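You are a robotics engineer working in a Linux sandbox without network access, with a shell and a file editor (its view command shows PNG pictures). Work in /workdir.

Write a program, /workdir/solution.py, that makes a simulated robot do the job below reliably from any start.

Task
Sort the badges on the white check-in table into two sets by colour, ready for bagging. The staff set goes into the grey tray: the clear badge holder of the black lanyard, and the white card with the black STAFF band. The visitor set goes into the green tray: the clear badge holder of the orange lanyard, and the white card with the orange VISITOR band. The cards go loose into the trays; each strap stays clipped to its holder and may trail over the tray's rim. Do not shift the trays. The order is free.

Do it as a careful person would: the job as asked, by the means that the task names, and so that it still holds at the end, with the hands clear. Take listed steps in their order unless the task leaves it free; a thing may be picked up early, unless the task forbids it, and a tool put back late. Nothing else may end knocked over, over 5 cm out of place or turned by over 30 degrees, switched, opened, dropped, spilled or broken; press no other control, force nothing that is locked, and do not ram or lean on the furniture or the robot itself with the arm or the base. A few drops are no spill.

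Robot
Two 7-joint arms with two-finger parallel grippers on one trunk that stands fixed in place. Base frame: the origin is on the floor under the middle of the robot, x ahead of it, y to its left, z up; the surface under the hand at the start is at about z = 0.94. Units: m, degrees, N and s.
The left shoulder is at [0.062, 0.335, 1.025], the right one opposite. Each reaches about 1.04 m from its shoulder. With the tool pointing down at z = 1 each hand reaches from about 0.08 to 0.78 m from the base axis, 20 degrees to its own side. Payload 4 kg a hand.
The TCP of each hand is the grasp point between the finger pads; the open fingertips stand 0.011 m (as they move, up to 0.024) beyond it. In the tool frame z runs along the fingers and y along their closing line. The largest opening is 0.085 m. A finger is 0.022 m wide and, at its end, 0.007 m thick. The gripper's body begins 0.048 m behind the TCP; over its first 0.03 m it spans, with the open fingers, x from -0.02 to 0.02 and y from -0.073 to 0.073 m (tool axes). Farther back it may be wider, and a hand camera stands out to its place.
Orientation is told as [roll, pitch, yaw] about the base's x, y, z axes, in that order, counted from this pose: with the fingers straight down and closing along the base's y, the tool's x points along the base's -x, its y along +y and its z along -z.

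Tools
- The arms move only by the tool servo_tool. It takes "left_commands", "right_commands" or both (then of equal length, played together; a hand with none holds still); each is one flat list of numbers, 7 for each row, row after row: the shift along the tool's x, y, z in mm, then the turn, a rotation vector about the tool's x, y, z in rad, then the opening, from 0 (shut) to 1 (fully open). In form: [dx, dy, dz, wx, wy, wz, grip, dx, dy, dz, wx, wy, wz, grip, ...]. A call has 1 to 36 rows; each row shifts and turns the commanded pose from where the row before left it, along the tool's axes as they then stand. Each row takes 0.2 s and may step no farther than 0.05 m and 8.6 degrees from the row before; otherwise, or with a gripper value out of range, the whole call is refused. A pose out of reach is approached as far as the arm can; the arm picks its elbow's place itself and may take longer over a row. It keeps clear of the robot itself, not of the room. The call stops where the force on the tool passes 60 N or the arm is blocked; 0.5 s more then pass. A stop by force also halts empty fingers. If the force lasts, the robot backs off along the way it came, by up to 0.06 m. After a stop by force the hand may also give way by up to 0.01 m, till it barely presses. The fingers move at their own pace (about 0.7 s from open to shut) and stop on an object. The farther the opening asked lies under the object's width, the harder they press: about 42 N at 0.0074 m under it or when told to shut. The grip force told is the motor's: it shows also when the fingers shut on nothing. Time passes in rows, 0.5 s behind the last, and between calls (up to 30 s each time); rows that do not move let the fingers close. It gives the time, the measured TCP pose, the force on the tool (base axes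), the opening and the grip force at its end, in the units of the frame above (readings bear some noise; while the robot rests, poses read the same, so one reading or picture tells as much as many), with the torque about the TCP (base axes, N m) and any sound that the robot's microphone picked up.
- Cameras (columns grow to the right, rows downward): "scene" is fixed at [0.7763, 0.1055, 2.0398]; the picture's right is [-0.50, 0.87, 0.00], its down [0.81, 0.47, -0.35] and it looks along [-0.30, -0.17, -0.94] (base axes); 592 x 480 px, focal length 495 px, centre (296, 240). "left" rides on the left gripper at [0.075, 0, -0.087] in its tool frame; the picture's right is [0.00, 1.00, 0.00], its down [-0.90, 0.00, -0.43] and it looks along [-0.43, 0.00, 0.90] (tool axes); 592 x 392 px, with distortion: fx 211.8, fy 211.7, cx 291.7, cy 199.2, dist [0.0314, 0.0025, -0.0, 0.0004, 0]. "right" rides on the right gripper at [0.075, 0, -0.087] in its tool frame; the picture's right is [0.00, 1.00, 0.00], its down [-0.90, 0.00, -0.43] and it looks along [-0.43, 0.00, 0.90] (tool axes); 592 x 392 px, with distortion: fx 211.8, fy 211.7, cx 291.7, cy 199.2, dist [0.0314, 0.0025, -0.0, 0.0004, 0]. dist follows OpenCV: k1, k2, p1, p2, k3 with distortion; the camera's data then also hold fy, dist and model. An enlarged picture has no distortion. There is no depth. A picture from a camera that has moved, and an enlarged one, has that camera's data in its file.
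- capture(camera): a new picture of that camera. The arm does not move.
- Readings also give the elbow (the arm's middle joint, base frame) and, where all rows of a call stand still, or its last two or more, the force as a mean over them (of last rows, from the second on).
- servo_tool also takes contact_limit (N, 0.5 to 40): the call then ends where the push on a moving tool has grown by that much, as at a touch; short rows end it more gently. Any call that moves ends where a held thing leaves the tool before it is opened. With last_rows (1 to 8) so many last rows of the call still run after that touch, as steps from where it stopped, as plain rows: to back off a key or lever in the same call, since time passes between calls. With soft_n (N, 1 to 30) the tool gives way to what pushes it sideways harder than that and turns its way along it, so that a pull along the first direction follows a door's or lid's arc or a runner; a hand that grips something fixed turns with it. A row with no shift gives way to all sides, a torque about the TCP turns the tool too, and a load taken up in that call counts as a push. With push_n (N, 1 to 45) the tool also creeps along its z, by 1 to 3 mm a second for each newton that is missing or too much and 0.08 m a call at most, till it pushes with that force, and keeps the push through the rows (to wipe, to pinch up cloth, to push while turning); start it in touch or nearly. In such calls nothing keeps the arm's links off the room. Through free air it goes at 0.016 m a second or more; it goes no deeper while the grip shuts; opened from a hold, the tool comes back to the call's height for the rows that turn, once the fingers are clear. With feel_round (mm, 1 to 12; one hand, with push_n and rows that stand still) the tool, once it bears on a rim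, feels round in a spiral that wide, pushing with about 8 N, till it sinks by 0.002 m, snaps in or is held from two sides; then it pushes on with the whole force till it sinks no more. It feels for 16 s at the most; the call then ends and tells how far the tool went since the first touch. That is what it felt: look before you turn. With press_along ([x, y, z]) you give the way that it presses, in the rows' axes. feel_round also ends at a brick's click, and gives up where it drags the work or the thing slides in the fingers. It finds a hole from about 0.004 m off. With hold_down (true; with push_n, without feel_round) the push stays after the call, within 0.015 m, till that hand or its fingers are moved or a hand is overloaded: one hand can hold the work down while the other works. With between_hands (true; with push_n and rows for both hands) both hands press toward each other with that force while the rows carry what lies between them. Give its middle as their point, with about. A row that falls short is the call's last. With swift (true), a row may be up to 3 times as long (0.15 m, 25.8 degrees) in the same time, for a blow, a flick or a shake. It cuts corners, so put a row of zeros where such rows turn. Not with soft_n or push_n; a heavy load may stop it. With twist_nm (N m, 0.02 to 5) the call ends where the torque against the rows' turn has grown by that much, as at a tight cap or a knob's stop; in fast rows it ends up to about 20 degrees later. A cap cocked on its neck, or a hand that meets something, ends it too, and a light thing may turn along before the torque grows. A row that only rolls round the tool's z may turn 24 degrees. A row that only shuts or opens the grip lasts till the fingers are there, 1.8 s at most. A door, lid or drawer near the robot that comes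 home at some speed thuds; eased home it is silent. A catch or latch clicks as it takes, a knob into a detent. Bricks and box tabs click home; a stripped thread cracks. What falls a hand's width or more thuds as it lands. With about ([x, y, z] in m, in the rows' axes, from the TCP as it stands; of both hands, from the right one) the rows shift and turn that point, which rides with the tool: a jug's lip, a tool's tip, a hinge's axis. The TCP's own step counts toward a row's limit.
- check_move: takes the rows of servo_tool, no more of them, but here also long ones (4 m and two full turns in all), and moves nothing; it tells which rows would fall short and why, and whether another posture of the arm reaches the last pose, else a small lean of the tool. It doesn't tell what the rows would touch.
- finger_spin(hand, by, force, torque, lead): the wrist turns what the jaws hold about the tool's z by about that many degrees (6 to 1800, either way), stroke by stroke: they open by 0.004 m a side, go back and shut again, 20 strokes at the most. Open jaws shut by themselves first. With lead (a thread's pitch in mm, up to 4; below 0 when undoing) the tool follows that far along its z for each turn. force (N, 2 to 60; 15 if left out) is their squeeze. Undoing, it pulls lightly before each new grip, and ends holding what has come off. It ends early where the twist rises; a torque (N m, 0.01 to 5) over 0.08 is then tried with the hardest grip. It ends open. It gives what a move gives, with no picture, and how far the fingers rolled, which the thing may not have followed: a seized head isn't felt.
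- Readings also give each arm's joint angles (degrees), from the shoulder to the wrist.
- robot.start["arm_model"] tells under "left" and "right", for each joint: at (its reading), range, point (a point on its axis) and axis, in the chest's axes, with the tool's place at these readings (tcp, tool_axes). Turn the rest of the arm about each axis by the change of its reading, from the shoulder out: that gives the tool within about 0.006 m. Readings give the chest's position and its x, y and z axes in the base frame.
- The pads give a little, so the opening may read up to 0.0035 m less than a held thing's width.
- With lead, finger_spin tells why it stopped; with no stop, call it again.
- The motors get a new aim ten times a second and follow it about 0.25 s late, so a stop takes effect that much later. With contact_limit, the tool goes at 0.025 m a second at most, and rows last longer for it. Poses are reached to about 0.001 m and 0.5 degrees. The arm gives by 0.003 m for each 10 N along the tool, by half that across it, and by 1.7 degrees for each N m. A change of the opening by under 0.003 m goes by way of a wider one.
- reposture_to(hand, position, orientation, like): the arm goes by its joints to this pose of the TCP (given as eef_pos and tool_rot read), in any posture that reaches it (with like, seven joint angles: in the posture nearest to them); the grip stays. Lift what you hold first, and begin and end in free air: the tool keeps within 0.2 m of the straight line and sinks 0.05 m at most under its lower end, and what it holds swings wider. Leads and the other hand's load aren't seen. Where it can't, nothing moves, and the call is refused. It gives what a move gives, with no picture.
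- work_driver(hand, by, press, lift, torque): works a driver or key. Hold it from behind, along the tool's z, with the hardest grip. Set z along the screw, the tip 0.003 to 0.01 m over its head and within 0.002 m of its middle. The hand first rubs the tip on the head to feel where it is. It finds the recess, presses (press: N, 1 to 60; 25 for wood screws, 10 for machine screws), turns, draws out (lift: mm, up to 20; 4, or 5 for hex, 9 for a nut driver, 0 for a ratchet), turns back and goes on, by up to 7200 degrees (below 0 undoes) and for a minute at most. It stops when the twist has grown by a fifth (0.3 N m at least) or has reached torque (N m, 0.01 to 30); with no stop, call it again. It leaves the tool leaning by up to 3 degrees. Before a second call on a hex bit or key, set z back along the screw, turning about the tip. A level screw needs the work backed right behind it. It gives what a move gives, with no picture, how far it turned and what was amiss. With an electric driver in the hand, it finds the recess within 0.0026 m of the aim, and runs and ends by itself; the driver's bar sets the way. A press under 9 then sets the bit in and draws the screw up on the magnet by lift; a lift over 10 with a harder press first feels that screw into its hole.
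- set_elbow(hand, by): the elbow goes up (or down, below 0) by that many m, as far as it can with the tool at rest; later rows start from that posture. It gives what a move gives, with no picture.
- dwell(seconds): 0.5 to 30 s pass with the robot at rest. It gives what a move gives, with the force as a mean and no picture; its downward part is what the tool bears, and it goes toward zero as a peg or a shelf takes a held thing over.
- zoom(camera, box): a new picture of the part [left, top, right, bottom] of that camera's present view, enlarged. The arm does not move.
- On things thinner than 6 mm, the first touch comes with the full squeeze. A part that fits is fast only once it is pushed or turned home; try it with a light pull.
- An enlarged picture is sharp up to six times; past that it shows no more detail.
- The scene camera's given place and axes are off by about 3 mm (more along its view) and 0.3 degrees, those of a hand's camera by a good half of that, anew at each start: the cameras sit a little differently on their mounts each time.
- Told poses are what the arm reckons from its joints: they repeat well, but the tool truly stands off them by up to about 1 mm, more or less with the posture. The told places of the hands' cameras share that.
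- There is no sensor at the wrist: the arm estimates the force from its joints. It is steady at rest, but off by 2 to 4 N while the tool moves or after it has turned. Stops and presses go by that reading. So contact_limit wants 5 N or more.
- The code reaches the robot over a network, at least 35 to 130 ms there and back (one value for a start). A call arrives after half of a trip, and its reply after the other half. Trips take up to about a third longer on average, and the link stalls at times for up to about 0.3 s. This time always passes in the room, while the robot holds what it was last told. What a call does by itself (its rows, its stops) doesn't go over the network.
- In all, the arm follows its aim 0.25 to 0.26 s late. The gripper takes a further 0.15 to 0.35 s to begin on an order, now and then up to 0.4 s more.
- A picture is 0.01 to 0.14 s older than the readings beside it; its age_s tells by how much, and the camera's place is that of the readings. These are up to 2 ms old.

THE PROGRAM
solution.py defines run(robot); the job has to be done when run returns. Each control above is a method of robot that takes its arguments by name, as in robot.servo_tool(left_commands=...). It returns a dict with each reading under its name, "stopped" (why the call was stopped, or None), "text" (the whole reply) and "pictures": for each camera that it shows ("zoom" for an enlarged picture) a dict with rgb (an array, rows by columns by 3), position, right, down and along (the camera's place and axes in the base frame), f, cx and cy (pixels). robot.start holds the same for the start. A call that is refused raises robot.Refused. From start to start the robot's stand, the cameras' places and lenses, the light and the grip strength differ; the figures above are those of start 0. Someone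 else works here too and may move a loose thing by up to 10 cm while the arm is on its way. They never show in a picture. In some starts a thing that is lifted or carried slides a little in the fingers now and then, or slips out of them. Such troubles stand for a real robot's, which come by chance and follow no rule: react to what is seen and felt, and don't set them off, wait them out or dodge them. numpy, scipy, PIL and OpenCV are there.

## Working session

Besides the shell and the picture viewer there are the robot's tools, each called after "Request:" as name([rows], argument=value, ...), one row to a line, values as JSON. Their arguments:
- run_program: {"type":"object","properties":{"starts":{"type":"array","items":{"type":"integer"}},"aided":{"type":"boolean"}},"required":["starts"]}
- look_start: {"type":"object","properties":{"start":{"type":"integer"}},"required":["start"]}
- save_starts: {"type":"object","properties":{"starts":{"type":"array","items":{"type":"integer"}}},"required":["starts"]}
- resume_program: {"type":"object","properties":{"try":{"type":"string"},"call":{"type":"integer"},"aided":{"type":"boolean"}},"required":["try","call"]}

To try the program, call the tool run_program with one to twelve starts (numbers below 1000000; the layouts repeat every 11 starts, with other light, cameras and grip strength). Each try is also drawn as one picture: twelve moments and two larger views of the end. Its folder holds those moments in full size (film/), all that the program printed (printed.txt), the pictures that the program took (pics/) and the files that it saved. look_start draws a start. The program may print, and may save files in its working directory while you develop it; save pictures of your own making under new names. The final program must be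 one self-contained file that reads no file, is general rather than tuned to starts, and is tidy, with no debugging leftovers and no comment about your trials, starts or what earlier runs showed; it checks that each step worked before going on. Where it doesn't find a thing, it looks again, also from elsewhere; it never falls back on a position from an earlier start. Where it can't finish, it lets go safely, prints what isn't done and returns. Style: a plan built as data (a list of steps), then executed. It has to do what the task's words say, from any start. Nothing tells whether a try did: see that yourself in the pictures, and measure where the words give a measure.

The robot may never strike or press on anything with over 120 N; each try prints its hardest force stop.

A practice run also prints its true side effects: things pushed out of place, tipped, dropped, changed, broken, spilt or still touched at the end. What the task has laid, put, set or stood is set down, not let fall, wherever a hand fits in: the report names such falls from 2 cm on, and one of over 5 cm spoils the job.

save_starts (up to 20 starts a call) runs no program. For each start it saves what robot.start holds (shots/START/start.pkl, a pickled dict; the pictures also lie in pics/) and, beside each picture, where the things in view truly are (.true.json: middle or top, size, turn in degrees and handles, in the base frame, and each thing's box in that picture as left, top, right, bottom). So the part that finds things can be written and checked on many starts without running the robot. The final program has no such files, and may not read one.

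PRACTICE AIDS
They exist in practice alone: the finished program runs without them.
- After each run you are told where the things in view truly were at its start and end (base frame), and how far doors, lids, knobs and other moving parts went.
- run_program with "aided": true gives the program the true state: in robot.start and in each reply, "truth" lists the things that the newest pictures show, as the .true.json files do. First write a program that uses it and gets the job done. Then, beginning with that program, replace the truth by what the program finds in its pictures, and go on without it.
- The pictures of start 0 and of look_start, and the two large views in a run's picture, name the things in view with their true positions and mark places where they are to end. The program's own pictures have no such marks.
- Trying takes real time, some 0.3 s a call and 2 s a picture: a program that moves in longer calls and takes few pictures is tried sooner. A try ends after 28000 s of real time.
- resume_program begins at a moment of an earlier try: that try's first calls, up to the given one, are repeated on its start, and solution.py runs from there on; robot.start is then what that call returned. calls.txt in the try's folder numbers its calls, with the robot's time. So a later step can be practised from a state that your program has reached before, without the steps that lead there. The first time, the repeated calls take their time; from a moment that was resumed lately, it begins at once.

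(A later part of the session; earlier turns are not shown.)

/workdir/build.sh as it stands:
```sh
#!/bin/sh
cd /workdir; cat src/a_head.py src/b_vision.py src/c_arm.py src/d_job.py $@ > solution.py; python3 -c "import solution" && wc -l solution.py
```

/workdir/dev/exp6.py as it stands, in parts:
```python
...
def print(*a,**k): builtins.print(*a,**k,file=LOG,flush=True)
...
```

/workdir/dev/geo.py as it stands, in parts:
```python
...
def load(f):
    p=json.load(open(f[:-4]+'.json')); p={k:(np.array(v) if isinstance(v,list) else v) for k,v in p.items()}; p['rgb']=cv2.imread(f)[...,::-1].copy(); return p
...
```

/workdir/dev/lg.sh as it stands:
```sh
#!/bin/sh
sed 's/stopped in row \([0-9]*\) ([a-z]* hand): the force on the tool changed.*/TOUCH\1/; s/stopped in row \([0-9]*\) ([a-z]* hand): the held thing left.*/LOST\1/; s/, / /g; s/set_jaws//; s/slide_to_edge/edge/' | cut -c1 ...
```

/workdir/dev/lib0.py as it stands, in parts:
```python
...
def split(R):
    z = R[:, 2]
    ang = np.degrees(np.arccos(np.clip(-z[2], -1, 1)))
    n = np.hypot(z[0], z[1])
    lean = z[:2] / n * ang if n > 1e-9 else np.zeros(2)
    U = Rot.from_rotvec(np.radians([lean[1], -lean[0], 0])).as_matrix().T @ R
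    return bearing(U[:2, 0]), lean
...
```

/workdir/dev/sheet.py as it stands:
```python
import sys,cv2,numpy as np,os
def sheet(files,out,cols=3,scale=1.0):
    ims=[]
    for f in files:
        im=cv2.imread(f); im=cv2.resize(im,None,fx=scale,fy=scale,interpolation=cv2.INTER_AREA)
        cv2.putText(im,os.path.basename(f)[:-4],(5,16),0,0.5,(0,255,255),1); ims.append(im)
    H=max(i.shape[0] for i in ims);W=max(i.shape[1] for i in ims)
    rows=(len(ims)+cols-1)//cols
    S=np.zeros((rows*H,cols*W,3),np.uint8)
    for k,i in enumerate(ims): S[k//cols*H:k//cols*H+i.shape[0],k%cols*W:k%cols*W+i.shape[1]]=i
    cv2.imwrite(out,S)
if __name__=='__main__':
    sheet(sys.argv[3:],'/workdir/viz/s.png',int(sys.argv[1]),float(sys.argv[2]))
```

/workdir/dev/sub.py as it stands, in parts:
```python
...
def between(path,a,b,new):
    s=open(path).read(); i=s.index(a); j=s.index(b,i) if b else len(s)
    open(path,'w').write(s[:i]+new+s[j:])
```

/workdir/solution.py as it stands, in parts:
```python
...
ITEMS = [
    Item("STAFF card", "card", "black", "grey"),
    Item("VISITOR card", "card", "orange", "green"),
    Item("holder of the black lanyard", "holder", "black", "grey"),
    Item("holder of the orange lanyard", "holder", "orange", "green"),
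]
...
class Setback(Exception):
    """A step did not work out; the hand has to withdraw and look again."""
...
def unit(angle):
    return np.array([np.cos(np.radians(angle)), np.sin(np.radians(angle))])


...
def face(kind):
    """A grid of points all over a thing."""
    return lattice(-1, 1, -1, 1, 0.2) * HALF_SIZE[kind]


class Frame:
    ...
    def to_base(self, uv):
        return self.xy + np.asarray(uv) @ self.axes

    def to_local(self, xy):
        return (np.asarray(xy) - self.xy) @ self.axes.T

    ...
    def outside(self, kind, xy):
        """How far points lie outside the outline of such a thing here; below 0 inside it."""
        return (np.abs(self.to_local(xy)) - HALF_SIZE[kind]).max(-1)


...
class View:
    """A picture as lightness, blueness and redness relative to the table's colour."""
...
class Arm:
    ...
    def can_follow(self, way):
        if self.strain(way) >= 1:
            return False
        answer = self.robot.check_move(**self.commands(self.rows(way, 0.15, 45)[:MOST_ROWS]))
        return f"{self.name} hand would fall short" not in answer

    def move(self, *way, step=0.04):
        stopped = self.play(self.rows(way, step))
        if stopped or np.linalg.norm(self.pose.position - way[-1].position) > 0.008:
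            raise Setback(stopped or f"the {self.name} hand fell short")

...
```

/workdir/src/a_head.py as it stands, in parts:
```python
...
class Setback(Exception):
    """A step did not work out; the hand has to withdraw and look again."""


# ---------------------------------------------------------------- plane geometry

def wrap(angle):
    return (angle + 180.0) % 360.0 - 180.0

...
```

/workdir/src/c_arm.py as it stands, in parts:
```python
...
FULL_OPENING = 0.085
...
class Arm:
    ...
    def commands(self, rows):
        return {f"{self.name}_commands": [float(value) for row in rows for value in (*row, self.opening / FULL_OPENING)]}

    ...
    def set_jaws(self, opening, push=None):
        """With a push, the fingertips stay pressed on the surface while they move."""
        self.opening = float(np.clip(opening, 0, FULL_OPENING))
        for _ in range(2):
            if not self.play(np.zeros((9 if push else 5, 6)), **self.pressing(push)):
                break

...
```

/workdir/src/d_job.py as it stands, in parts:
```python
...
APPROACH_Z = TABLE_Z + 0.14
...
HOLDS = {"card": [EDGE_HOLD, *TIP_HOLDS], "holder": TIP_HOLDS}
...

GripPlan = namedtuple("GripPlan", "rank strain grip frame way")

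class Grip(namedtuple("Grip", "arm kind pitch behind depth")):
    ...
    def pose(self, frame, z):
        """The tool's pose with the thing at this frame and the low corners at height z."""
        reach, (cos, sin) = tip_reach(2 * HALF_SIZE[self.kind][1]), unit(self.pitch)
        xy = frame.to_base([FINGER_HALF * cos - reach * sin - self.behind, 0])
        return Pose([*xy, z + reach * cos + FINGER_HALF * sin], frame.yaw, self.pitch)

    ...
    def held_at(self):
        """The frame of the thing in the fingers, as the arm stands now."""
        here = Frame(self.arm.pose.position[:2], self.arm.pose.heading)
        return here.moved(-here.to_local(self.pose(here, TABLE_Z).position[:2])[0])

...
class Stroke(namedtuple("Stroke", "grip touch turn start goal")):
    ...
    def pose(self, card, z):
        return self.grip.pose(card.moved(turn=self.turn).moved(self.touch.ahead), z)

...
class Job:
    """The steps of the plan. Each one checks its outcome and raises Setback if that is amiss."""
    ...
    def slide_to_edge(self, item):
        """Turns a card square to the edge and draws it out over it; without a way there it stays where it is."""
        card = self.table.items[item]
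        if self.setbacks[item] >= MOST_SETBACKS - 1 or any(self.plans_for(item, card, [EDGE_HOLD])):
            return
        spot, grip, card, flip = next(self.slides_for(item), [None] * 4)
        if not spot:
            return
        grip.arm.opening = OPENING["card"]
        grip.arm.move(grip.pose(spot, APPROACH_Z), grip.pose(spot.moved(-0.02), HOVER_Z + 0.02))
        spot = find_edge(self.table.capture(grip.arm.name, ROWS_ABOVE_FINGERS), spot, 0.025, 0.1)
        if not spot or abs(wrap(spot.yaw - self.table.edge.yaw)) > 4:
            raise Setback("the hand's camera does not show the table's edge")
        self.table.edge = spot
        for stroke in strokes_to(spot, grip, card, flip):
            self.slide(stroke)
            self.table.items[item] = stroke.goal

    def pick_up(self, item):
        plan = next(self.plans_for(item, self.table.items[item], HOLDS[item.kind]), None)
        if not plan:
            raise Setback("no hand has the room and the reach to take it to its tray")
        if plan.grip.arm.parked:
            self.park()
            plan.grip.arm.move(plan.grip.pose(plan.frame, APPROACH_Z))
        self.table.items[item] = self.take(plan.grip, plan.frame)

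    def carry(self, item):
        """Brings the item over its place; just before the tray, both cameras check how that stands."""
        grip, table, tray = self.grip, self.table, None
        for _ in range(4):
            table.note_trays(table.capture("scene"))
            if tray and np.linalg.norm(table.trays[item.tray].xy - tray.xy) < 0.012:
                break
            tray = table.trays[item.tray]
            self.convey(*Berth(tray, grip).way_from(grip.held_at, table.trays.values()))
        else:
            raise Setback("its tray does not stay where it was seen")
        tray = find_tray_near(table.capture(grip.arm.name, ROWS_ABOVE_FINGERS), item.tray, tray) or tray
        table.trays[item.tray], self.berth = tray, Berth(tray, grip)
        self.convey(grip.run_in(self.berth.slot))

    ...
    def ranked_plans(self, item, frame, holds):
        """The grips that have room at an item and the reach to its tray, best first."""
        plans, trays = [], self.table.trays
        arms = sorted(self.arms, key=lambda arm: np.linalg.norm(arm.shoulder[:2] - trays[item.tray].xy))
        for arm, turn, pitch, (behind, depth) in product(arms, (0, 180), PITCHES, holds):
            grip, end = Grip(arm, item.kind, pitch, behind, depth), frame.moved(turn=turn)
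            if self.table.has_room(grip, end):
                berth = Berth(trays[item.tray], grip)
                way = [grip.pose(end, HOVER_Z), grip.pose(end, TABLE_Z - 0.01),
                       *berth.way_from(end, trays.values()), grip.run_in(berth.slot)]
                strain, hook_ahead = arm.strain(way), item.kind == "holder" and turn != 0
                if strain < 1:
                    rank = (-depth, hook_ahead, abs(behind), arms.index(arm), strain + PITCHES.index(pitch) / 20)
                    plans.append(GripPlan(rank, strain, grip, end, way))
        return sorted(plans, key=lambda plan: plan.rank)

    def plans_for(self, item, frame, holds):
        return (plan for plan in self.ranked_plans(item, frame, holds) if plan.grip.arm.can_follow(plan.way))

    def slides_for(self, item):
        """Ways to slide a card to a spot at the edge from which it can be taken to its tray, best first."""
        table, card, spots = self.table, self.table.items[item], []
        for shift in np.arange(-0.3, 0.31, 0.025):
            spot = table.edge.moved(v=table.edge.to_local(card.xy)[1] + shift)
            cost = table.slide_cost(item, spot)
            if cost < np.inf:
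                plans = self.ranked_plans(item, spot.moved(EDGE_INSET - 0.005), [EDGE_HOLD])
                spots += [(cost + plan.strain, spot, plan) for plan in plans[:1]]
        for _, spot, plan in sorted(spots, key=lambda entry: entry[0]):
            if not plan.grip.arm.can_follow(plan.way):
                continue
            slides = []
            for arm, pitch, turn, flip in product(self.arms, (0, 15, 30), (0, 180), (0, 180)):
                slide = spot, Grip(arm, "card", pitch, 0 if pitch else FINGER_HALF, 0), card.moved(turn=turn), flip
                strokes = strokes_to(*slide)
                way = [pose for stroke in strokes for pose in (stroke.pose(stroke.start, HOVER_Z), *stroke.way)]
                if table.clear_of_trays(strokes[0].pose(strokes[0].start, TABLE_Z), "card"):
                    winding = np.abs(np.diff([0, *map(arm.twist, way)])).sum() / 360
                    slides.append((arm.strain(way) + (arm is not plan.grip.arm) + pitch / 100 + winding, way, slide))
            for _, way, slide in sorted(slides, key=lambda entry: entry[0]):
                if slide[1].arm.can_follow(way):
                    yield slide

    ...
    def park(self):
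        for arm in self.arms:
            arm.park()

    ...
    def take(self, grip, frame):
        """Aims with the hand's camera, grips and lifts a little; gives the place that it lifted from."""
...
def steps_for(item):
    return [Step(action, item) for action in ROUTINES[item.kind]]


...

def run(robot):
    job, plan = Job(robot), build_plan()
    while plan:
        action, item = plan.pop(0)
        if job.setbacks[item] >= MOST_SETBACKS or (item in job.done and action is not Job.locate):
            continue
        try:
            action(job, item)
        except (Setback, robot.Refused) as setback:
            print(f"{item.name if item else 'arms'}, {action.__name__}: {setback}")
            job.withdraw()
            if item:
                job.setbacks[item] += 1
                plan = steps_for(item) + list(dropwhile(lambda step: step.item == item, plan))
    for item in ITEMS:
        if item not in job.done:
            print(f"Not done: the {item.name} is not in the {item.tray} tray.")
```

```bash
cd /workdir && python3 - <<'EOF'
from dev.sub import sub, between
between('src/d_job.py','    def pick_up(self, item):','    def carry(','''    def pick_up(self, item):
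        for plan in self.ranked_plans(item, self.table.items[item], HOLDS[item.kind]):
            arm = plan.grip.arm
            if arm.parked or not arm.can_follow(plan.way):
                self.park()
                if not arm.can_follow(plan.way):
                    continue
                arm.move(plan.grip.pose(plan.frame, APPROACH_Z))
            self.take(plan.grip, plan.frame)
            return
        raise Setback("no hand has the room and the reach to take it to its tray")

''')
sub('src/d_job.py',[('"rank strain grip frame way"','"rank effort grip frame way"'),
('GripPlan(rank, strain, grip, end, way)','GripPlan(rank, strain + 2 * arms.index(arm), grip, end, way)'),
('cost + plan.strain','cost + plan.effort')])
EOF
./build.sh dev/harness.py; cat > dev/cover.py <<'EOF'
import sys, glob, pickle, numpy as np, time
sys.path.insert(0,'/workdir')
import solution as S
from dev.geo import load
class Fake:
    Refused=RuntimeError
    start={'chest position':[0,0,1.0247],'left_eef_pos':[0.28,0.61,1.15],'left_tool_rot':[0,0,-130],'right_eef_pos':[0.28,-0.61,1.15],'right_tool_rot':[0,0,130]}
    def check_move(s,**k): return {}
rng=np.random.default_rng(int(sys.argv[1]) if len(sys.argv)>1 else 0)
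F=S.Frame
for run,off in (('023_start36',(0,0)),('023_start37',(0,-0.05)),('023_start38',(0.1,0.05))):
    off=np.array(off); scene=S.View(load(sorted(glob.glob(f'runs/{run}/pics/*scene.png'))[1]))
    for k,item in enumerate(S.ITEMS):
        res=[]
        for n in range(25):
            job=S.Job(Fake()); t=job.table; t.scene=scene; t.edge=F([0.2+off[0],0],0)
            t.trays={'grey':F(off+[0.77,-0.17],90),'green':F(off+[0.68,0.17],0)}
            t.items=dict(zip(S.ITEMS,[F(off+[0.29,0.1],-90),F(off+[0.29,0.22],-90),F(off+[0.476,-0.29],-81),F(off+[0.235,-0.03],180)]))
            for done in S.ITEMS[:k]: del t.items[done]
            while n:
                f=F(t.items[item].xy+S.unit(rng.uniform(0,360))*rng.uniform(0.03,0.1),t.items[item].yaw+rng.uniform(-40,40))
                pts=f.to_base(S.face(item.kind))
                if t.edge.to_local(f.xy)[0]>0.015 and all(p.outside(o.kind,pts).min()>0 for o,p in t.items.items() if o!=item): t.items[item]=f; break
            f=t.items[item]; t0=time.time()
            if item.kind=='card':
                sl=next(job.slides_for(item),None)
                r='edge' if any(job.plans_for(item,f,[S.EDGE_HOLD])) else (f'{sl[1].arm.name[0]}{sl[1].pitch}@{sl[0].xy[1]:.2f}' if sl else 'NOSLIDE')
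            else:
                p=job.ranked_plans(item,f,S.HOLDS['holder'])
                r=f'{p[0].grip.arm.name[0]}{p[0].grip.pitch}{"H"*p[0].rank[1]}{"b"*(p[0].grip.behind!=0)}' if p else 'NOPLAN'
            if 'NO' in r: r+=f'({f.xy[0]:.2f},{f.xy[1]:.2f},{f.yaw:.0f})'
            res.append(r)
        print(run[-2:],item.name[-14:],' '.join(res))
EOF
python3 dev/cover.py
```

```text
1082 solution.py
36 STAFF card r0@0.10 r0@0.09 r0@0.11 r0@0.09 r0@0.07 r0@0.11 r0@0.09 r0@0.10 r0@0.07 NOSLIDE(0.37,0.14,-67) r0@0.08 r0@0.10 r0@0.08 r0@0.07 r0@0.11 r0@0.08 r0@0.10 NOSLIDE(0.22,0.14,-73) r0@0.08 r0@0.08 r0@0.10 r0@0.09 r0@0.11 r0@0.10 r0@0.09
36 VISITOR card l0@0.20 l0@0.15 l0@0.53 l0@0.52 l0@0.50 l0@0.17 l0@0.51 l0@0.16 l0@0.52 l0@0.51 l0@0.15 l0@0.14 l0@0.15 l0@0.15 l0@0.18 l0@0.52 l0@0.52 l0@0.13 l0@0.14 l0@0.14 l0@0.50 l0@0.16 l0@0.15 l0@0.53 l0@0.50
36  black lanyard r25 r25 r25 r25 r25 r25 r25 r20 r25 r25 r25 r25 r25 r25 r25 r25 r25 r25 r25 r25 r25 r25 r20 r25 r25
36 orange lanyard l25 r38 l25 l25 l25 l25 l25 l20 l25 l25 l25 l25 l25 l25 l20 l25 l25 l20 l25 l25 l25 l25 l20 l25 l25
37 STAFF card r0@0.05 r0@0.03 NOSLIDE(0.34,0.09,-98) r0@0.04 r0@0.04 NOSLIDE(0.34,-0.02,-99) NOSLIDE(0.33,-0.02,-75) r0@0.03 r0@0.04 r0@0.05 r0@0.04 r0@0.02 r0@0.04 r0@0.03 r0@0.04 r0@0.03 r0@0.04 r0@0.03 r0@0.03 r0@0.04 r0@0.02 NOSLIDE(0.35,0.08,-115) r0@0.03 r0@0.03 r0@0.03
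37 VISITOR card l0@0.17 l0@0.14 l0@0.12 l0@0.52 l0@0.13 l0@0.47 r30@0.30 l0@0.13 l0@0.13 l0@0.52 l0@0.14 l0@0.10 l0@0.11 l0@0.08 l0@0.51 l0@0.14 l0@0.13 l0@0.10 l0@0.52 l0@0.13 r15@0.26 l0@0.53 l0@0.11 l0@0.14 l0@0.49
37  black lanyard r25 r20 r25 r25 r25 r25 r25 r25 r25 r25 r25 r25 r25 r25 r20 r25 r25 r25 r25 r25 r25 r25 r20 r25 r25
37 orange lanyard l25 l20 l25 l20 l20 l25 l25 l25 l25 l25 l25 l25 l20 l25 l25 l25 l25 l25 l20 l25 l25 l20 l25 l25 l25
38 STAFF card r0@0.15 r0@0.14 r0@0.16 r0@0.13 r15@0.12 r0@0.14 r0@0.13 r0@0.12 r0@0.13 r0@0.15 r0@0.15 r0@0.13 NOSLIDE(0.46,0.19,-73) r0@0.16 r0@0.12 r0@0.14 r15@0.16 r0@0.15 r0@0.14 r0@0.12 r0@0.13 r0@0.16 r0@0.16 r0@0.13 r0@0.12
38 VISITOR card l0@0.25 l0@0.22 l0@0.52 l0@0.54 l0@0.52 l0@0.51 l0@0.21 l0@0.15 l0@0.53 l0@0.51 l0@0.53 l0@0.49 l0@0.51 l0@0.54 l0@0.53 l0@0.53 l0@0.52 l0@0.52 l0@0.53 l0@0.51 l0@0.52 l0@0.52 l0@0.53 l0@0.52 l0@0.52
38  black lanyard r38 r38 r38 r35 r38 r38 r38 r38 r38 r35 r38 r35 r38 r38 r38 r30 r38 r38 r38 r35 r38 r38 r38 r38 r30
38 orange lanyard l20 l25 l25H l25H l25H l20 l25 l25 l20 l25 l20 l25H l25 l25 l25H l25 l25 l25 l25 l25 l25 l25 l25 l25 l25H
```

```bash
cd /workdir && python3 - <<'EOF'
from dev.sub import sub, between
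sub('src/a_head.py',[('''look again."""

''','''look again."""


class Barred(Setback):
    """Other things are in the way, so another item has to go first."""

''')])
sub('src/d_job.py',[('''        if not spot:
            return
''','''        if not spot and self.setbacks[item] < len(ITEMS) - 1 > len(self.done):
            raise Barred("it has no free way to the table's edge")
        if not spot:
            return
'''),
('''                plan = steps_for(item) + list(dropwhile(lambda step: step.item == item, plan))
''','''                plan = replanned(plan, item, later=isinstance(setback, Barred))
'''),
('''def run(robot):''','''def replanned(plan, item, later):
    """The rest of a plan with an item begun anew, either at once or after the next one."""
    rest = list(dropwhile(lambda step: step.item == item, plan))
    place = len(steps_for(rest[0].item)) if later and rest[0].item else 0
    return rest[:place] + steps_for(item) + rest[place:]


def run(robot):''')])
EOF
cat > dev/drop.py <<'EOF'


_carry, _convey = Job.carry, Job.convey
def _make():
    state = {}
    def convey(self, *way, step=0.025):
        arm = self.grip.arm
        if 'rng' not in state:
            state['rng'] = np.random.default_rng(int(np.asarray(arm.robot.start['pictures']['scene']['rgb']).sum()) + 1)
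        key = (arm.name, self.grip.kind)
        if key not in state:
            state[key] = state['rng'].uniform(0.15, 1.7)
        if 0 <= state[key] < 1:
            rows = arm.rows(way, step); n = max(1, int(len(rows) * state[key])); state[key] = -1
            cmd = list(arm.commands(rows[:n + 1]).values())[0]
            cmd[-1] = cmd[-8] = min(1, (arm.opening + 0.012) / FULL_OPENING)
            arm.reply = arm.robot.servo_tool(**{arm.name + '_commands': cmd[:252]})
            arm.set_jaws(arm.opening)
            raise Setback(f"TEST DROP at {np.round(self.grip.held_at.xy, 3)} z {arm.pose.position[2]}")
        state[key] -= 1
        _convey(self, *way, step=step)
    Job.convey = convey
_make()
EOF
./build.sh dev/drop.py dev/harness.py
```

```text
1118 solution.py
```

Request:
run_program(starts=[36,37,38,39], aided=true)

```text
start 36: the program ran to its end; ended at 972 s after 937 calls; force stops 0; side effects: none; picture: runs/024_start36/film.png
truly, at the start (base frame, m): long black lanyard's badge holder middle [0.476, -0.29, 0.942], turned -81.0 degrees; packed tray middle [0.77, -0.17, 0.965], turned 0.0 degrees; orange lanyard's badge holder middle [0.235, -0.03, 0.942], turned -180.0 degrees; returns tray middle [0.68, 0.17, 0.965], turned -90.0 degrees; access card middle [0.29, 0.1, 0.94], turned -90.0 degrees; access card middle [0.29, 0.22, 0.94], turned -90.0 degrees; orange lanyard middle [0.288, -0.139, 0.945], its own corners [[0.291, -0.094, 0.941], [0.31, -0.088, 0.943], [0.292, -0.094, 0.943], [0.31, -0.087, 0.941]], 76% lying open; tape crimp middle [0.296, -0.076, 0.943], turned to 8.8 degrees (shut -170.0, open 170.0); swivel ring middle [0.289, -0.058, 0.944], turned to -0.0 degrees (shut 0.0, open 360.0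); snap hook middle [0.283, -0.038, 0.943], turned to -71.0 degrees (shut -76.0, open 75.0); tape crimp middle [0.469, -0.197, 0.942], turned to -5.9 degrees (shut -170.0, open 170.0); swivel ring middle [0.469, -0.216, 0.943], turned to -0.0 degrees (shut 0.0, open 360.0); snap hook middle [0.469, -0.237, 0.943], turned to -9.3 degrees (shut -75.0, open 75.0); long black lanyard middle [0.576, -0.088, 0.943], its own corners [[0.479, -0.181, 0.941], [0.479, -0.181, 0.943], [0.459, -0.181, 0.943], [0.459, -0.181, 0.941]], 61% lying open
truly, at the end (base frame, m): long black lanyard's badge holder middle [0.725, -0.121, 0.945], turned 1.0 degrees; packed tray middle [0.77, -0.17, 0.965], turned 0.0 degrees; orange lanyard's badge holder middle [0.651, 0.172, 0.945], turned 0.0 degrees; returns tray middle [0.681, 0.17, 0.965], turned -90.0 degrees; access card middle [0.78, -0.138, 0.946], turned 1.0 degrees; access card middle [0.748, 0.171, 0.944], turned 179.0 degrees; check-in sign middle [0.67, 0.497, 0.961], turned -88.0 degrees
truly, parts that move: tape crimp turns from -170 (shut) to 170 (open) degrees: 8.8 at the start, 8.8 to 8.8 on the way, 8.8 at the end; swivel ring turns from 0 (shut) to 360 (open) degrees: -0 at the start, -0 to -0 on the way, -0 at the end; snap hook turns from -76 (shut) to 75 (open) degrees: -71 at the start, -71 to -71 on the way, -71 at the end; tape crimp turns from -170 (shut) to 170 (open) degrees: -5.9 at the start, -5.9 to -5.9 on the way, -5.9 at the end; swivel ring turns from 0 (shut) to 360 (open) degrees: -0 at the start, -0 to -0 on the way, -0 at the end; snap hook turns from -75 (shut) to 75 (open) degrees: -9.3 at the start, -9.3 to -9.3 on the way, -9.3 at the end; snap hook turns from -76 (shut) to 75 (open)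 degrees: -71 at the start, -75.9 to 10.7 on the way, 10.2 at the end; swivel ring turns from 0 (shut) to 360 (open) degrees: -0 at the start, -180.4 to 23.9 on the way, -178.8 at the end
STAFF card, carry: TEST DROP at [ 0.674 -0.137] z 1.0273
STAFF card, slide_to_edge: it has no free way to the table's edge
VISITOR card, carry: TEST DROP at [0.363 0.16 ] z 0.9962
STAFF card, slide_to_edge: it has no free way to the table's edge
holder of the black lanyard, carry: TEST DROP at [ 0.703 -0.211] z 1.0488
holder of the black lanyard, locate: it, its tray or the table's edge is nowhere to be seen
holder of the black lanyard, locate: it, its tray or the table's edge is nowhere to be seen
holder of the black lanyard, locate: it, its tray or the table's edge is nowhere to be seen
holder of the black lanyard, locate: it, its tray or the table's edge is nowhere to be seen
holder of the black lanyard, locate: it, its tray or the table's edge is nowhere to be seen
holder of the black lanyard, locate: it, its tray or the table's edge is nowhere to be seen
holder of the orange lanyard, carry: TEST DROP at [0.281 0.02 ] z 0.9919
Not done: the holder of the black lanyard is not in the grey tray.

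start 37: the program ran to its end; ended at 774 s after 635 calls; force stops 0; side effects: lanyard black holder was dropped, not set down; long black lanyard's badge holder was let fall 6 cm into its place; access card was let fall 4 cm into its place; picture: runs/024_start37/film.png
truly, at the start (base frame, m): long black lanyard's badge holder middle [0.475, -0.34, 0.942], turned -81.0 degrees; packed tray middle [0.77, -0.22, 0.965], turned 0.0 degrees; orange lanyard's badge holder middle [0.235, -0.08, 0.942], turned -180.0 degrees; returns tray middle [0.68, 0.12, 0.965], turned -90.0 degrees; access card middle [0.29, 0.05, 0.94], turned -90.0 degrees; access card middle [0.29, 0.17, 0.94], turned -90.0 degrees; orange lanyard middle [0.288, -0.189, 0.945], its own corners [[0.291, -0.144, 0.941], [0.31, -0.138, 0.943], [0.292, -0.144, 0.943], [0.31, -0.137, 0.941]], 76% lying open; tape crimp middle [0.296, -0.126, 0.943], turned to 8.8 degrees (shut -170.0, open 170.0); swivel ring middle [0.289, -0.108, 0.944], turned to -0.0 degrees (shut 0.0, open 360.0); snap hook middle [0.283, -0.088, 0.943], turned to -71.0 degrees (shut -76.0, open 75.0); tape crimp middle [0.469, -0.247, 0.942], turned to -5.9 degrees (shut -170.0, open 170.0); swivel ring middle [0.469, -0.266, 0.943], turned to -0.0 degrees (shut 0.0, open 360.0); snap hook middle [0.468, -0.287, 0.943], turned to -9.3 degrees (shut -75.0, open 75.0); long black lanyard middle [0.576, -0.138, 0.943], its own corners [[0.479, -0.231, 0.941], [0.479, -0.231, 0.943], [0.459, -0.231, 0.943], [0.459, -0.231, 0.941]], 61% lying open
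truly, at the end (base frame, m): long black lanyard's badge holder middle [0.707, -0.249, 0.971], turned 0.0 degrees; packed tray middle [0.77, -0.22, 0.965], turned 0.0 degrees; orange lanyard's badge holder middle [0.651, 0.12, 0.945], turned -2.0 degrees; returns tray middle [0.681, 0.119, 0.965], turned -90.0 degrees; access card middle [0.719, -0.189, 0.943], turned 8.0 degrees; access card middle [0.75, 0.121, 0.944], turned 180.0 degrees
truly, parts that move: tape crimp turns from -170 (shut) to 170 (open) degrees: 8.8 at the start, 8.8 to 8.8 on the way, 8.8 at the end; swivel ring turns from 0 (shut) to 360 (open) degrees: -0 at the start, -0 to -0 on the way, -0 at the end; snap hook turns from -76 (shut) to 75 (open) degrees: -71 at the start, -71 to -71 on the way, -71 at the end; tape crimp turns from -170 (shut) to 170 (open) degrees: -5.9 at the start, -5.9 to -5.9 on the way, -5.9 at the end; swivel ring turns from 0 (shut) to 360 (open) degrees: -0 at the start, -0 to -0 on the way, -0 at the end; snap hook turns from -75 (shut) to 75 (open) degrees: -9.3 at the start, -9.3 to -9.3 on the way, -9.3 at the end; snap hook turns from -75 (shut) to 75 (open) degrees: -9.3 at the start, -9.3 to 17 on the way, 0 at the end; swivel ring turns from 0 (shut) to 360 (open) degrees: -0 at the start, -35.8 to 180 on the way, -28.3 at the end
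STAFF card, carry: TEST DROP at [ 0.707 -0.181] z 1.028
VISITOR card, carry: TEST DROP at [0.38  0.131] z 0.9958
holder of the black lanyard, carry: TEST DROP at [ 0.701 -0.253] z 1.0494
holder of the black lanyard, locate: it, its tray or the table's edge is nowhere to be seen
holder of the orange lanyard, carry: TEST DROP at [0.402 0.111] z 0.9919
holder of the orange lanyard, pick_up: it is no longer where it was seen
holder of the orange lanyard, pick_up: it is no longer where it was seen
holder of the orange lanyard, pick_up: it is no longer where it was seen
holder of the orange lanyard, pick_up: it is no longer where it was seen
holder of the orange lanyard, pick_up: it is no longer where it was seen

start 38: the program ran to its end; ended at 495 s after 335 calls; force stops 0; side effects: none; picture: runs/024_start38/film.png
truly, at the start (base frame, m): long black lanyard's badge holder middle [0.575, -0.24, 0.942], turned -81.0 degrees; packed tray middle [0.87, -0.12, 0.965], turned 0.0 degrees; orange lanyard's badge holder middle [0.335, 0.02, 0.942], turned -180.0 degrees; returns tray middle [0.78, 0.22, 0.965], turned -90.0 degrees; access card middle [0.39, 0.15, 0.94], turned -90.0 degrees; access card middle [0.39, 0.27, 0.94], turned -90.0 degrees; snap hook middle [0.383, 0.012, 0.943], turned to -71.0 degrees (shut -76.0, open 75.0); swivel ring middle [0.389, -0.008, 0.944], turned to -0.0 degrees (shut 0.0, open 360.0); tape crimp middle [0.396, -0.026, 0.943], turned to 8.8 degrees (shut -170.0, open 170.0); orange lanyard middle [0.388, -0.089, 0.945], its own corners [[0.391, -0.044, 0.941], [0.41, -0.038, 0.943], [0.392, -0.044, 0.943], [0.41, -0.038, 0.941]], 76% lying open
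truly, at the end (base frame, m): long black lanyard's badge holder middle [0.876, -0.161, 0.945], turned -1.0 degrees; packed tray middle [0.87, -0.12, 0.965], turned 0.0 degrees; orange lanyard's badge holder middle [0.747, 0.22, 0.945], turned 0.0 degrees; returns tray middle [0.78, 0.22, 0.966], turned -90.0 degrees; access card middle [0.881, -0.086, 0.943], turned -1.0 degrees; access card middle [0.85, 0.22, 0.944], turned 180.0 degrees
truly, parts that move: snap hook turns from -76 (shut) to 75 (open) degrees: -71 at the start, -74.3 to -64.7 on the way, -73.4 at the end; swivel ring turns from 0 (shut) to 360 (open) degrees: -0 at the start, -37.9 to 0.1 on the way, -1.2 at the end; tape crimp turns from -170 (shut) to 170 (open) degrees: 8.8 at the start, -83 to 165.9 on the way, -82.9 at the end; tape crimp turns from -170 (shut) to 170 (open) degrees: 8.8 at the start, 8.8 to 8.8 on the way, 8.8 at the end; tape crimp turns from -170 (shut) to 170 (open) degrees: -5.9 at the start, -5.9 to -5.9 on the way, -5.9 at the end; swivel ring turns from 0 (shut) to 360 (open) degrees: -0 at the start, -0 to -0 on the way, -0 at the end; swivel ring turns from 0 (shut) to 360 (open) degrees: -0 at the start, -0 to -0 on the way, -0 at the end; snap hook turns from -76 (shut) to 75 (open) degrees: -71 at the start, -71 to -71 on the way, -71 at the end
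STAFF card, carry: TEST DROP at [ 0.742 -0.088] z 1.0279
STAFF card, slide_to_edge: it has no free way to the table's edge
VISITOR card, carry: TEST DROP at [0.581 0.212] z 1.028
STAFF card, slide_to_edge: it has no free way to the table's edge
holder of the black lanyard, carry: TEST DROP at [ 0.61  -0.199] z 0.9921
holder of the orange lanyard, carry: TEST DROP at [0.489 0.183] z 0.9929

start 39: the program ran to its end; ended at 966 s after 753 calls; force stops 0; side effects: lanyard orange holder was dropped, not set down; orange lanyard's badge holder was let fall 7 cm into its place; picture: runs/024_start39/film.png
truly, at the start (base frame, m): long black lanyard's badge holder middle [0.475, -0.29, 0.942], turned -81.0 degrees; packed tray middle [0.77, -0.17, 0.965], turned 0.0 degrees; orange lanyard's badge holder middle [0.235, -0.03, 0.942], turned -180.0 degrees; returns tray middle [0.68, 0.17, 0.965], turned -90.0 degrees; access card middle [0.29, 0.1, 0.94], turned -90.0 degrees; access card middle [0.29, 0.22, 0.94], turned -90.0 degrees; orange lanyard middle [0.288, -0.139, 0.945], its own corners [[0.291, -0.094, 0.941], [0.31, -0.088, 0.943], [0.292, -0.094, 0.943], [0.31, -0.087, 0.941]], 76% lying open; tape crimp middle [0.296, -0.076, 0.943], turned to 8.8 degrees (shut -170.0, open 170.0); swivel ring middle [0.289, -0.058, 0.944], turned to -0.0 degrees (shut 0.0, open 360.0); snap hook middle [0.283, -0.038, 0.943], turned to -71.0 degrees (shut -76.0, open 75.0); tape crimp middle [0.469, -0.197, 0.942], turned to -5.9 degrees (shut -170.0, open 170.0); swivel ring middle [0.469, -0.216, 0.943], turned to -0.0 degrees (shut 0.0, open 360.0); snap hook middle [0.468, -0.237, 0.943], turned to -9.3 degrees (shut -75.0, open 75.0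); long black lanyard middle [0.576, -0.088, 0.943], its own corners [[0.479, -0.181, 0.941], [0.479, -0.181, 0.943], [0.459, -0.181, 0.943], [0.459, -0.181, 0.941]], 61% lying open
truly, at the end (base frame, m): long black lanyard's badge holder middle [0.778, -0.205, 0.945], turned 0.0 degrees; packed tray middle [0.763, -0.17, 0.965], turned -1.0 degrees; orange lanyard's badge holder middle [0.479, 0.168, 0.958], turned -16.0 degrees; returns tray middle [0.68, 0.17, 0.965], turned -90.0 degrees; access card middle [0.776, -0.132, 0.943], turned -2.0 degrees; access card middle [0.748, 0.172, 0.944], turned -179.0 degrees; check-in sign middle [0.67, 0.497, 0.961], turned -88.0 degrees
truly, parts that move: tape crimp turns from -170 (shut) to 170 (open) degrees: 8.8 at the start, 8.8 to 8.8 on the way, 8.8 at the end; swivel ring turns from 0 (shut) to 360 (open) degrees: -0 at the start, -0 to -0 on the way, -0 at the end; snap hook turns from -76 (shut) to 75 (open) degrees: -71 at the start, -71 to -71 on the way, -71 at the end; tape crimp turns from -170 (shut) to 170 (open) degrees: -5.9 at the start, -5.9 to -5.9 on the way, -5.9 at the end; swivel ring turns from 0 (shut) to 360 (open) degrees: -0 at the start, -0 to -0 on the way, -0 at the end; snap hook turns from -75 (shut) to 75 (open) degrees: -9.3 at the start, -9.3 to -9.3 on the way, -9.3 at the end; snap hook turns from -76 (shut) to 75 (open) degrees: -71 at the start, -75.9 to -46.3 on the way, -46.3 at the end; snap hook turns from -75 (shut) to 75 (open) degrees: -9.3 at the start, -75 to 5.5 on the way, 1.2 at the end
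STAFF card, carry: TEST DROP at [ 0.515 -0.101] z 0.9975
VISITOR card, carry: TEST DROP at [0.383 0.159] z 0.9962
holder of the black lanyard, carry: TEST DROP at [ 0.543 -0.201] z 0.9914
holder of the orange lanyard, carry: TEST DROP at [0.519 0.169] z 1.0487
holder of the orange lanyard, pick_up: the fingers got no hold of it
holder of the orange lanyard, locate: it, its tray or the table's edge is nowhere to be seen
holder of the orange lanyard, pick_up: the fingers got no hold of it
holder of the orange lanyard, pick_up: the fingers got no hold of it
holder of the orange lanyard, pick_up: the fingers got no hold of it
holder of the orange lanyard, locate: it, its tray or the table's edge is nowhere to be seen
Not done: the holder of the orange lanyard is not in the green tray.
```

```bash
cd /workdir && for s in 36 37 39; do echo == $s; grep 'survey>capture scene' runs/024_start$s/log.txt | sed "s/('packed[^)]*),\?//; s/('return[^)]*),\?//; s/('access[^)]*),\?//g" | cut -c1-150 | awk '{k=$0; sub(/^[0-9]+ /,"",k); if(k!=p)print; p=k}' | tail -7; ls runs/024_start$s/film | tail -3; done
```

```text
== 36
314 locate>survey>capture scene [('long b', [0.708, -0.183, 0.971], 0.0, 31),  ('orange', [0.235, -0.03, 0.942], -180.0, 0),   ]
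416 locate>survey>capture scene [('long b', [0.708, -0.16, 0.971], 0.0, 31),  ('orange', [0.235, -0.03, 0.942], -180.0, 0),   ]
518 locate>survey>capture scene [('long b', [0.708, -0.127, 0.971], 0.0, 31),  ('orange', [0.235, -0.03, 0.942], -180.0, 0),   ]
620 locate>survey>capture scene [('long b', [0.708, -0.108, 0.971], 0.0, 31),  ('orange', [0.235, -0.03, 0.942], -180.0, 0),   ]
871 locate>survey>capture scene [('long b', [0.725, -0.121, 0.945], 1.0, 0),  ('orange', [0.235, -0.03, 0.942], -180.0, 0),   ]
896 locate>survey>capture scene [('long b', [0.725, -0.121, 0.945], 1.0, 0),  ('orange', [0.26, 0.011, 0.942], -145.0, 0),   ]
928 locate>survey>capture scene [('long b', [0.725, -0.121, 0.945], 1.0, 0),  ('orange', [0.651, 0.172, 0.945], 0.0, 0),   ]
09_848s.png
10_943s.png
11_972s.png
== 37
226 locate>survey>capture scene [('long b', [0.707, -0.251, 0.971], 1.0, 31),  ('orange', [0.235, -0.08, 0.942], -180.0, 0),   ]
328 locate>survey>capture scene [('long b', [0.707, -0.254, 0.971], 1.0, 31),  ('orange', [0.235, -0.08, 0.942], -180.0, 0),   ]
353 locate>survey>capture scene [('long b', [0.707, -0.252, 0.971], 0.0, 31),  ('orange', [0.395, 0.089, 0.947], -12.0, 5),   ]
407 locate>survey>capture scene [('long b', [0.707, -0.251, 0.971], 0.0, 31),  ('orange', [0.395, 0.089, 0.947], -12.0, 5),   ]
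443 locate>survey>capture scene [('long b', [0.707, -0.25, 0.971], 0.0, 31),  ('orange', [0.395, 0.089, 0.947], -12.0, 5),   ]
477 locate>survey>capture scene [('long b', [0.707, -0.25, 0.971], 0.0, 31),  ('orange', [0.651, 0.12, 0.945], -2.0, 0),   ]
533 locate>survey>capture scene [('long b', [0.707, -0.249, 0.971], 0.0, 31),  ('orange', [0.651, 0.12, 0.945], -2.0, 0),   ]
09_618s.png
10_676s.png
11_774s.png
== 39
220 locate>survey>capture scene [('long b', [0.542, -0.223, 0.944], 3.0, 3),  ('orange', [0.235, -0.03, 0.942], -180.0, 0),   ]
252 locate>survey>capture scene [('long b', [0.778, -0.205, 0.945], 0.0, 0),  ('orange', [0.235, -0.03, 0.942], -180.0, 0),   ]
280 locate>survey>capture scene [('long b', [0.778, -0.205, 0.945], 0.0, 0),  ('orange', [0.486, 0.186, 0.957], -5.0, 26),   ]
347 locate>survey>capture scene [('long b', [0.778, -0.205, 0.945], 0.0, 0),  ('orange', [0.485, 0.182, 0.958], -8.0, 27),   ]
517 locate>survey>capture scene [('long b', [0.778, -0.205, 0.945], 0.0, 0),  ('orange', [0.483, 0.175, 0.958], -11.0, 27),   ]
585 locate>survey>capture scene [('long b', [0.778, -0.205, 0.945], 0.0, 0),  ('orange', [0.481, 0.171, 0.958], -14.0, 27),   ]
642 locate>survey>capture scene [('long b', [0.778, -0.205, 0.945], 0.0, 0),  ('orange', [0.479, 0.168, 0.958], -16.0, 28),   ]
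09_715s.png
10_842s.png
11_966s.png
```

View /workdir/runs/024_start39/film.png

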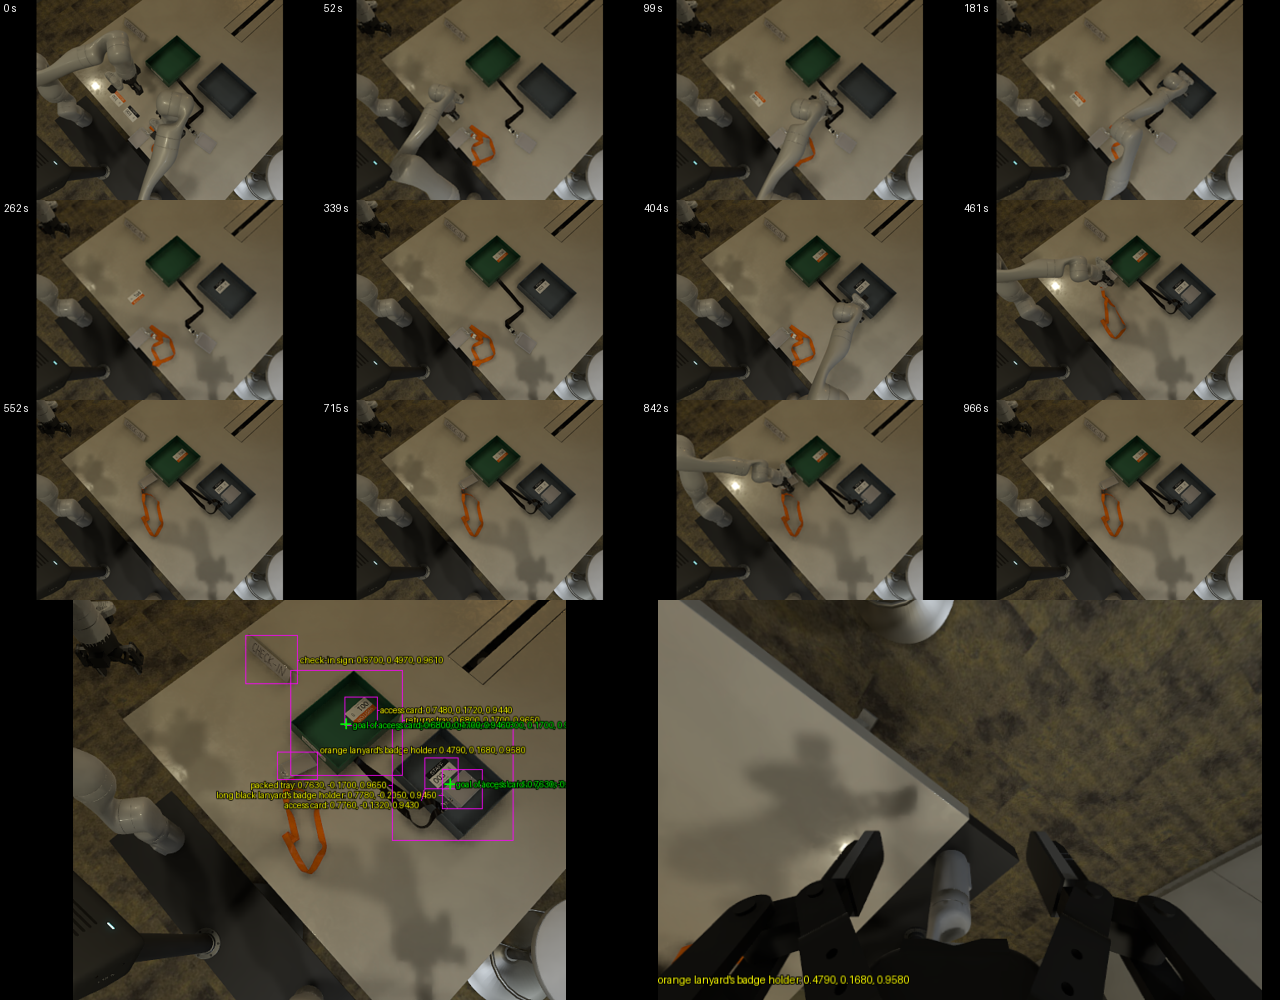

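```bash
cd /workdir && cat > dev/calls.sh <<'EOF'
#!/bin/sh
# run from to width
awk -v a=$2 -v b=$3 '$1 ~ /^[0-9]+$/ {p=($1>=a && $1<=b)} p' /workdir/runs/$1/log.txt | sed "s/ q\[[^]]*\]//; s/ \[('.*//" | /workdir/dev/lg.sh ${4:-200}
EOF
chmod +x dev/calls.sh; dev/calls.sh 024_start39 280 346 330 | grep -v 'find_tray\|survey>move\|survey>capture\|park' | sed 's/card[^|]*|\?//g'; grep -o "^[0-9]* \|('packed[^)]*)" runs/024_start39/log.txt | paste -sd' ' | sed 's/) /)\n/g' | sed 's/.* \([0-9]*\)  (/\1 (/' | awk '{k=$0; sub(/^[0-9]+ /,"",k); if(k!=p)print; p=k}'
cat > dev/pic.py <<'EOF'
import sys,re,glob
def pic(run,call):
    d='/workdir/runs/'+run
    names=[l.split() for l in open(d+'/calls.txt') if l[0].isdigit()]
    seq=[int(n[0]) for n in names if n[-1] in('capture','zoom')]
    files=[f for f in sorted(glob.glob(d+'/pics/*.png'),key=lambda f:int(f.split('/')[-1].split('_')[0])) if '/000_' not in f]
    return files[seq.index(int(call))-len(seq)]
if __name__=='__main__': print(*[pic(sys.argv[1],c) for c in sys.argv[2:]])
EOF
dev/calls.sh 024_start37 353 372 330 | grep -v 'find_tray\|park' | sed 's/card[^|]*|\?//g'
```

```text
      find_edge ['F(0.3000,0.0000,0.0)'] -> F(0.2003,0.0000,0.1)
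      things_in ['scene'] -> holderF(0.7777,-0.2033,0.3) s1.00 k1.00 o-0.78 |  
      things_in ['left'] -> 
      things_in ['left'] -> 
      things_in ['left'] ->   holderF(0.7808,-0.2076,0.2) s0.84 k1.02 o-0.79 | holderF(0.4878,0.1847,-5.0) s0.69 k0.96 o0.08
325 pick_up>can_follow l ok
326 pick_up>move l t516.4 p[0.4912 0.1833 1.0996] r[0.2 25.0 175.2] F[-0.6 0.6 -2.4] w0.0835 g0.1 
327 pick_up>take>aim>move l t517.5 p[0.4903 0.185 1.0295] r[0.2 24.9 175.1] F[-1.8 1.7 -1.6] w0.0835 g0.1 
328 pick_up>take>aim>capture left
      find_near ['holder' 'F(0.4878,0.1847,-5.0)'] -> F(0.4885,0.1839,-4.8)
329 pick_up>take>descend>move l t518.7 p[0.4922 0.1843 1.0294] r[-0.2 25.2 174.9] F[-2.9 0.7 -3.7] w0.0835 g0.1 
330 pick_up>take>descend>lower l t521.9 p[0.4911 0.183 0.9664] r[0.2 24.9 175.1] F[1.6 -0.4 -1.5] w0.0835 g0.1 
331 pick_up>take>descend>lower l t524.4 p[0.4911 0.183 0.9549] r[0.0 24.8 175.1] F[0.7 -2.1 1.3] w0.0835 g0.8 TOUCH9
332 pick_up>take>squeeze> l t527.4 p[0.4911 0.1825 0.9601] r[0.0 24.8 175.5] F[-0.3 -3.3 6.6] w0.0681 g0.7 
333 pick_up>take l t528.5 p[0.4914 0.184 0.96] r[0.0 24.7 175.5] F[1.6 -2.3 2.9] w0.0676 g0.6 LOST3
334 pick_up>take>release> l t530.5 p[0.4914 0.184 0.96] r[0.0 24.7 175.5] F[0.9 -2.2 2.6] w0.0835 g0.0 
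335 pick_up>take>release>lift>glide l t531.7 p[0.4915 0.1832 0.9804] r[0.0 24.8 175.6] F[-0.8 -2.2 3.5] w0.0835 g0.1 
336 pick_up>take>aim>move l t532.8 p[0.4909 0.1845 1.0291] r[-0.1 24.8 175.0] F[-0.4 -2.4 1.7] w0.0835 g0.0 
337 pick_up>take>aim>capture left
      find_near ['holder' 'F(0.4885,0.1839,-4.8)'] -> F(0.4867,0.1811,-6.2)
338 pick_up>take>descend>move l t533.8 p[0.4908 0.1799 1.029] r[0.1 25.1 173.8] F[-0.1 -1.2 1.9] w0.0835 g0.0 
339 pick_up>take>descend>lower l t537.1 p[0.4901 0.1813 0.9668] r[0.2 25.0 173.9] F[0.6 0.5 -0.6] w0.0835 g0.0 
340 pick_up>take>descend>lower l t539.5 p[0.4902 0.181 0.9552] r[0.0 25.2 173.9] F[-0.3 -0.8 3.2] w0.0839 g0.9 TOUCH9
341 pick_up>take>squeeze> l t542.5 p[0.4898 0.1801 0.9596] r[-0.1 25.0 173.5] F[-1.7 -1.3 6.9] w0.0688 g0.9 
342 pick_up>take l t543.7 p[0.4901 0.1808 0.9597] r[0.0 25.0 173.5] F[-0.7 -0.7 1.7] w0.0683 g0.1 LOST3
343 pick_up>take>release> l t545.7 p[0.49 0.1807 0.9596] r[0.0 25.0 173.5] F[-1.5 -0.3 2.1] w0.0835 g0.0 
344 pick_up>take>release>lift>glide l t546.9 p[0.4896 0.1806 0.9796] r[0.0 25.0 173.5] F[-0.8 0.1 0.8] w0.0835 g0.1 
9 ('packed', [0.77, -0.17, 0.965], 0.0, 0)
249 ('packed', [0.763, -0.17, 0.965], -1.0, 0)
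       
353 locate>survey>capture scene
      find_edge ['F(0.3000,0.0000,0.0)'] -> F(0.1940,0.0000,0.1)
      things_in ['scene'] ->  holderF(0.3901,0.0975,-11.6) s0.73 k0.99 o0.04
363 pick_up>can_follow l ok
364 pick_up>move l t488.0 p[0.3934 0.0973 1.098] r[-0.3 25.0 168.5] F[-1.2 -1.6 -3.2] w0.0835 g0.1 
365 pick_up>take>aim>move l t489.0 p[0.3936 0.0969 1.0293] r[0.0 25.2 168.2] F[-0.3 -1.2 -1.7] w0.0835 g0.0 
366 pick_up>take>aim>capture left
      find_near ['holder' 'F(0.3901,0.0975,-11.6)'] -> None
367 pick_up>take>aim>move l t491.3 p[0.3929 0.0964 1.0698] r[0.2 25.0 -171.5] F[1.6 0.2 -2.7] w0.0835 g0.0 
368 pick_up>take>aim>capture left
      find_near ['holder' 'F(0.3901,0.0975,-11.6)'] -> None
371 locate>survey>capture scene
      find_edge ['F(0.3000,0.0000,0.0)'] -> F(0.1940,0.0000,0.1)
      things_in ['scene'] ->  holderF(0.3901,0.0976,-11.6) s0.73 k0.99 o0.04 | holderF(0.7204,-0.2273,-89.9) s0.56 k1.02 o-0.22
```

```bash
cd /workdir && python3 dev/sheet.py 3 1.0 $(python3 dev/pic.py 024_start39 328 283 284 249) $(python3 dev/pic.py 024_start37 366 368 357 358 359); dev/calls.sh 024_start39 230 251 200 | grep -v 'find_tray '
```

```text
230 pick_up>can_follow r ok
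231 pick_up>move r t391.4 p[0.5442 -0.22 1.0958] r[0.4 24.6 -177.2] F[-1.7 -0.7 -1.0] w0.0835 g0.0 
232 pick_up>take>aim>move r t392.4 p[0.5447 -0.2226 1.0297] r[-0.1 25.2 -177.4] F[-1.1 -0.2 -0.2] w0.0835 g0.0 
233 pick_up>take>aim>capture right
      find_near ['holder' 'F(0.5416,-0.2219,2.5)'] -> F(0.5440,-0.2223,2.2)
234 pick_up>take>descend>move r t394.3 p[0.5474 -0.2223 0.9687] r[-0.1 25.0 -177.9] F[0.1 -0.1 -1.3] w0.0835 g0.1 
235 pick_up>take>descend>lower r t397.0 p[0.5478 -0.2221 0.955] r[0.0 25.0 -178.0] F[-1.3 0.1 1.4] w0.0835 g1.0 TOUCH10
236 pick_up>take>squeeze> r t400.0 p[0.5475 -0.2209 0.9587] r[0.0 25.1 -177.8] F[-2.8 0.6 7.2] w0.072 g12.1 
237 pick_up>take r t402.0 p[0.5476 -0.2242 0.9675] r[0.0 25.1 -177.8] F[-1.4 -0.7 -0.3] w0.072 g12.1 
238 carry>capture scene
239 carry>convey>convey>move r t404.2 p[0.5969 -0.2009 1.0487] r[0.2 24.8 179.4] F[-1.0 -0.5 -0.2] w0.072 g11.5 
240 carry>capture scene
241 carry>capture right
      find_tray_near ['grey' 'F(0.7707,-0.1700,89.3)'] -> F(0.7717,-0.1720,89.3)
242 carry>convey>convey>move r t406.7 p[0.7515 -0.2059 1.0488] r[-0.1 25.1 178.9] F[-1.3 -0.7 -0.1] w0.072 g12.2 
243 lay_down>set_down r t411.6 p[0.7962 -0.2065 0.984] r[-0.1 25.1 179.4] F[0.0 0.4 0.5] w0.072 g12.1 
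244 lay_down>set_down>lower r t413.0 p[0.7824 -0.2064 0.9708] r[0.3 24.8 179.6] F[0.5 -0.1 -0.5] w0.072 g12.6 
245 lay_down>set_down>lower r t414.6 p[0.7828 -0.2065 0.9619] r[0.0 25.2 178.9] F[0.5 0.3 2.0] w0.072 g11.8 
246 lay_down>release> r t416.7 p[0.7824 -0.2056 0.9607] r[0.0 25.2 178.9] F[0.0 1.0 0.3] w0.0828 g0.0 
247 lay_down>release>lift>glide r t417.9 p[0.783 -0.2052 0.981] r[-0.1 25.2 178.9] F[-0.6 1.0 -0.2] w0.0828 g0.0 
248 confirm>move r t419.3 p[0.7523 -0.2064 1.0493] r[-0.2 24.9 179.2] F[-0.5 0.5 -0.3] w0.0828 g0.1 
249 confirm>capture right
      find_near ['holder' 'F(0.7793,-0.2061,-0.7)'] -> F(0.7802,-0.2049,0.1)
250 locate>park>park r t421.3 p[0.7373 -0.2098 1.1291] r[0.3 25.0 179.4] F[0.5 0.6 1.0] w0.0828 g0.0 
251 locate>park>park r t424.5 p[0.28 -0.6102 1.1499] r[0.0 0.1 130.0] F[-0.5 -0.3 0.7] w0.0828 g0.1 
```

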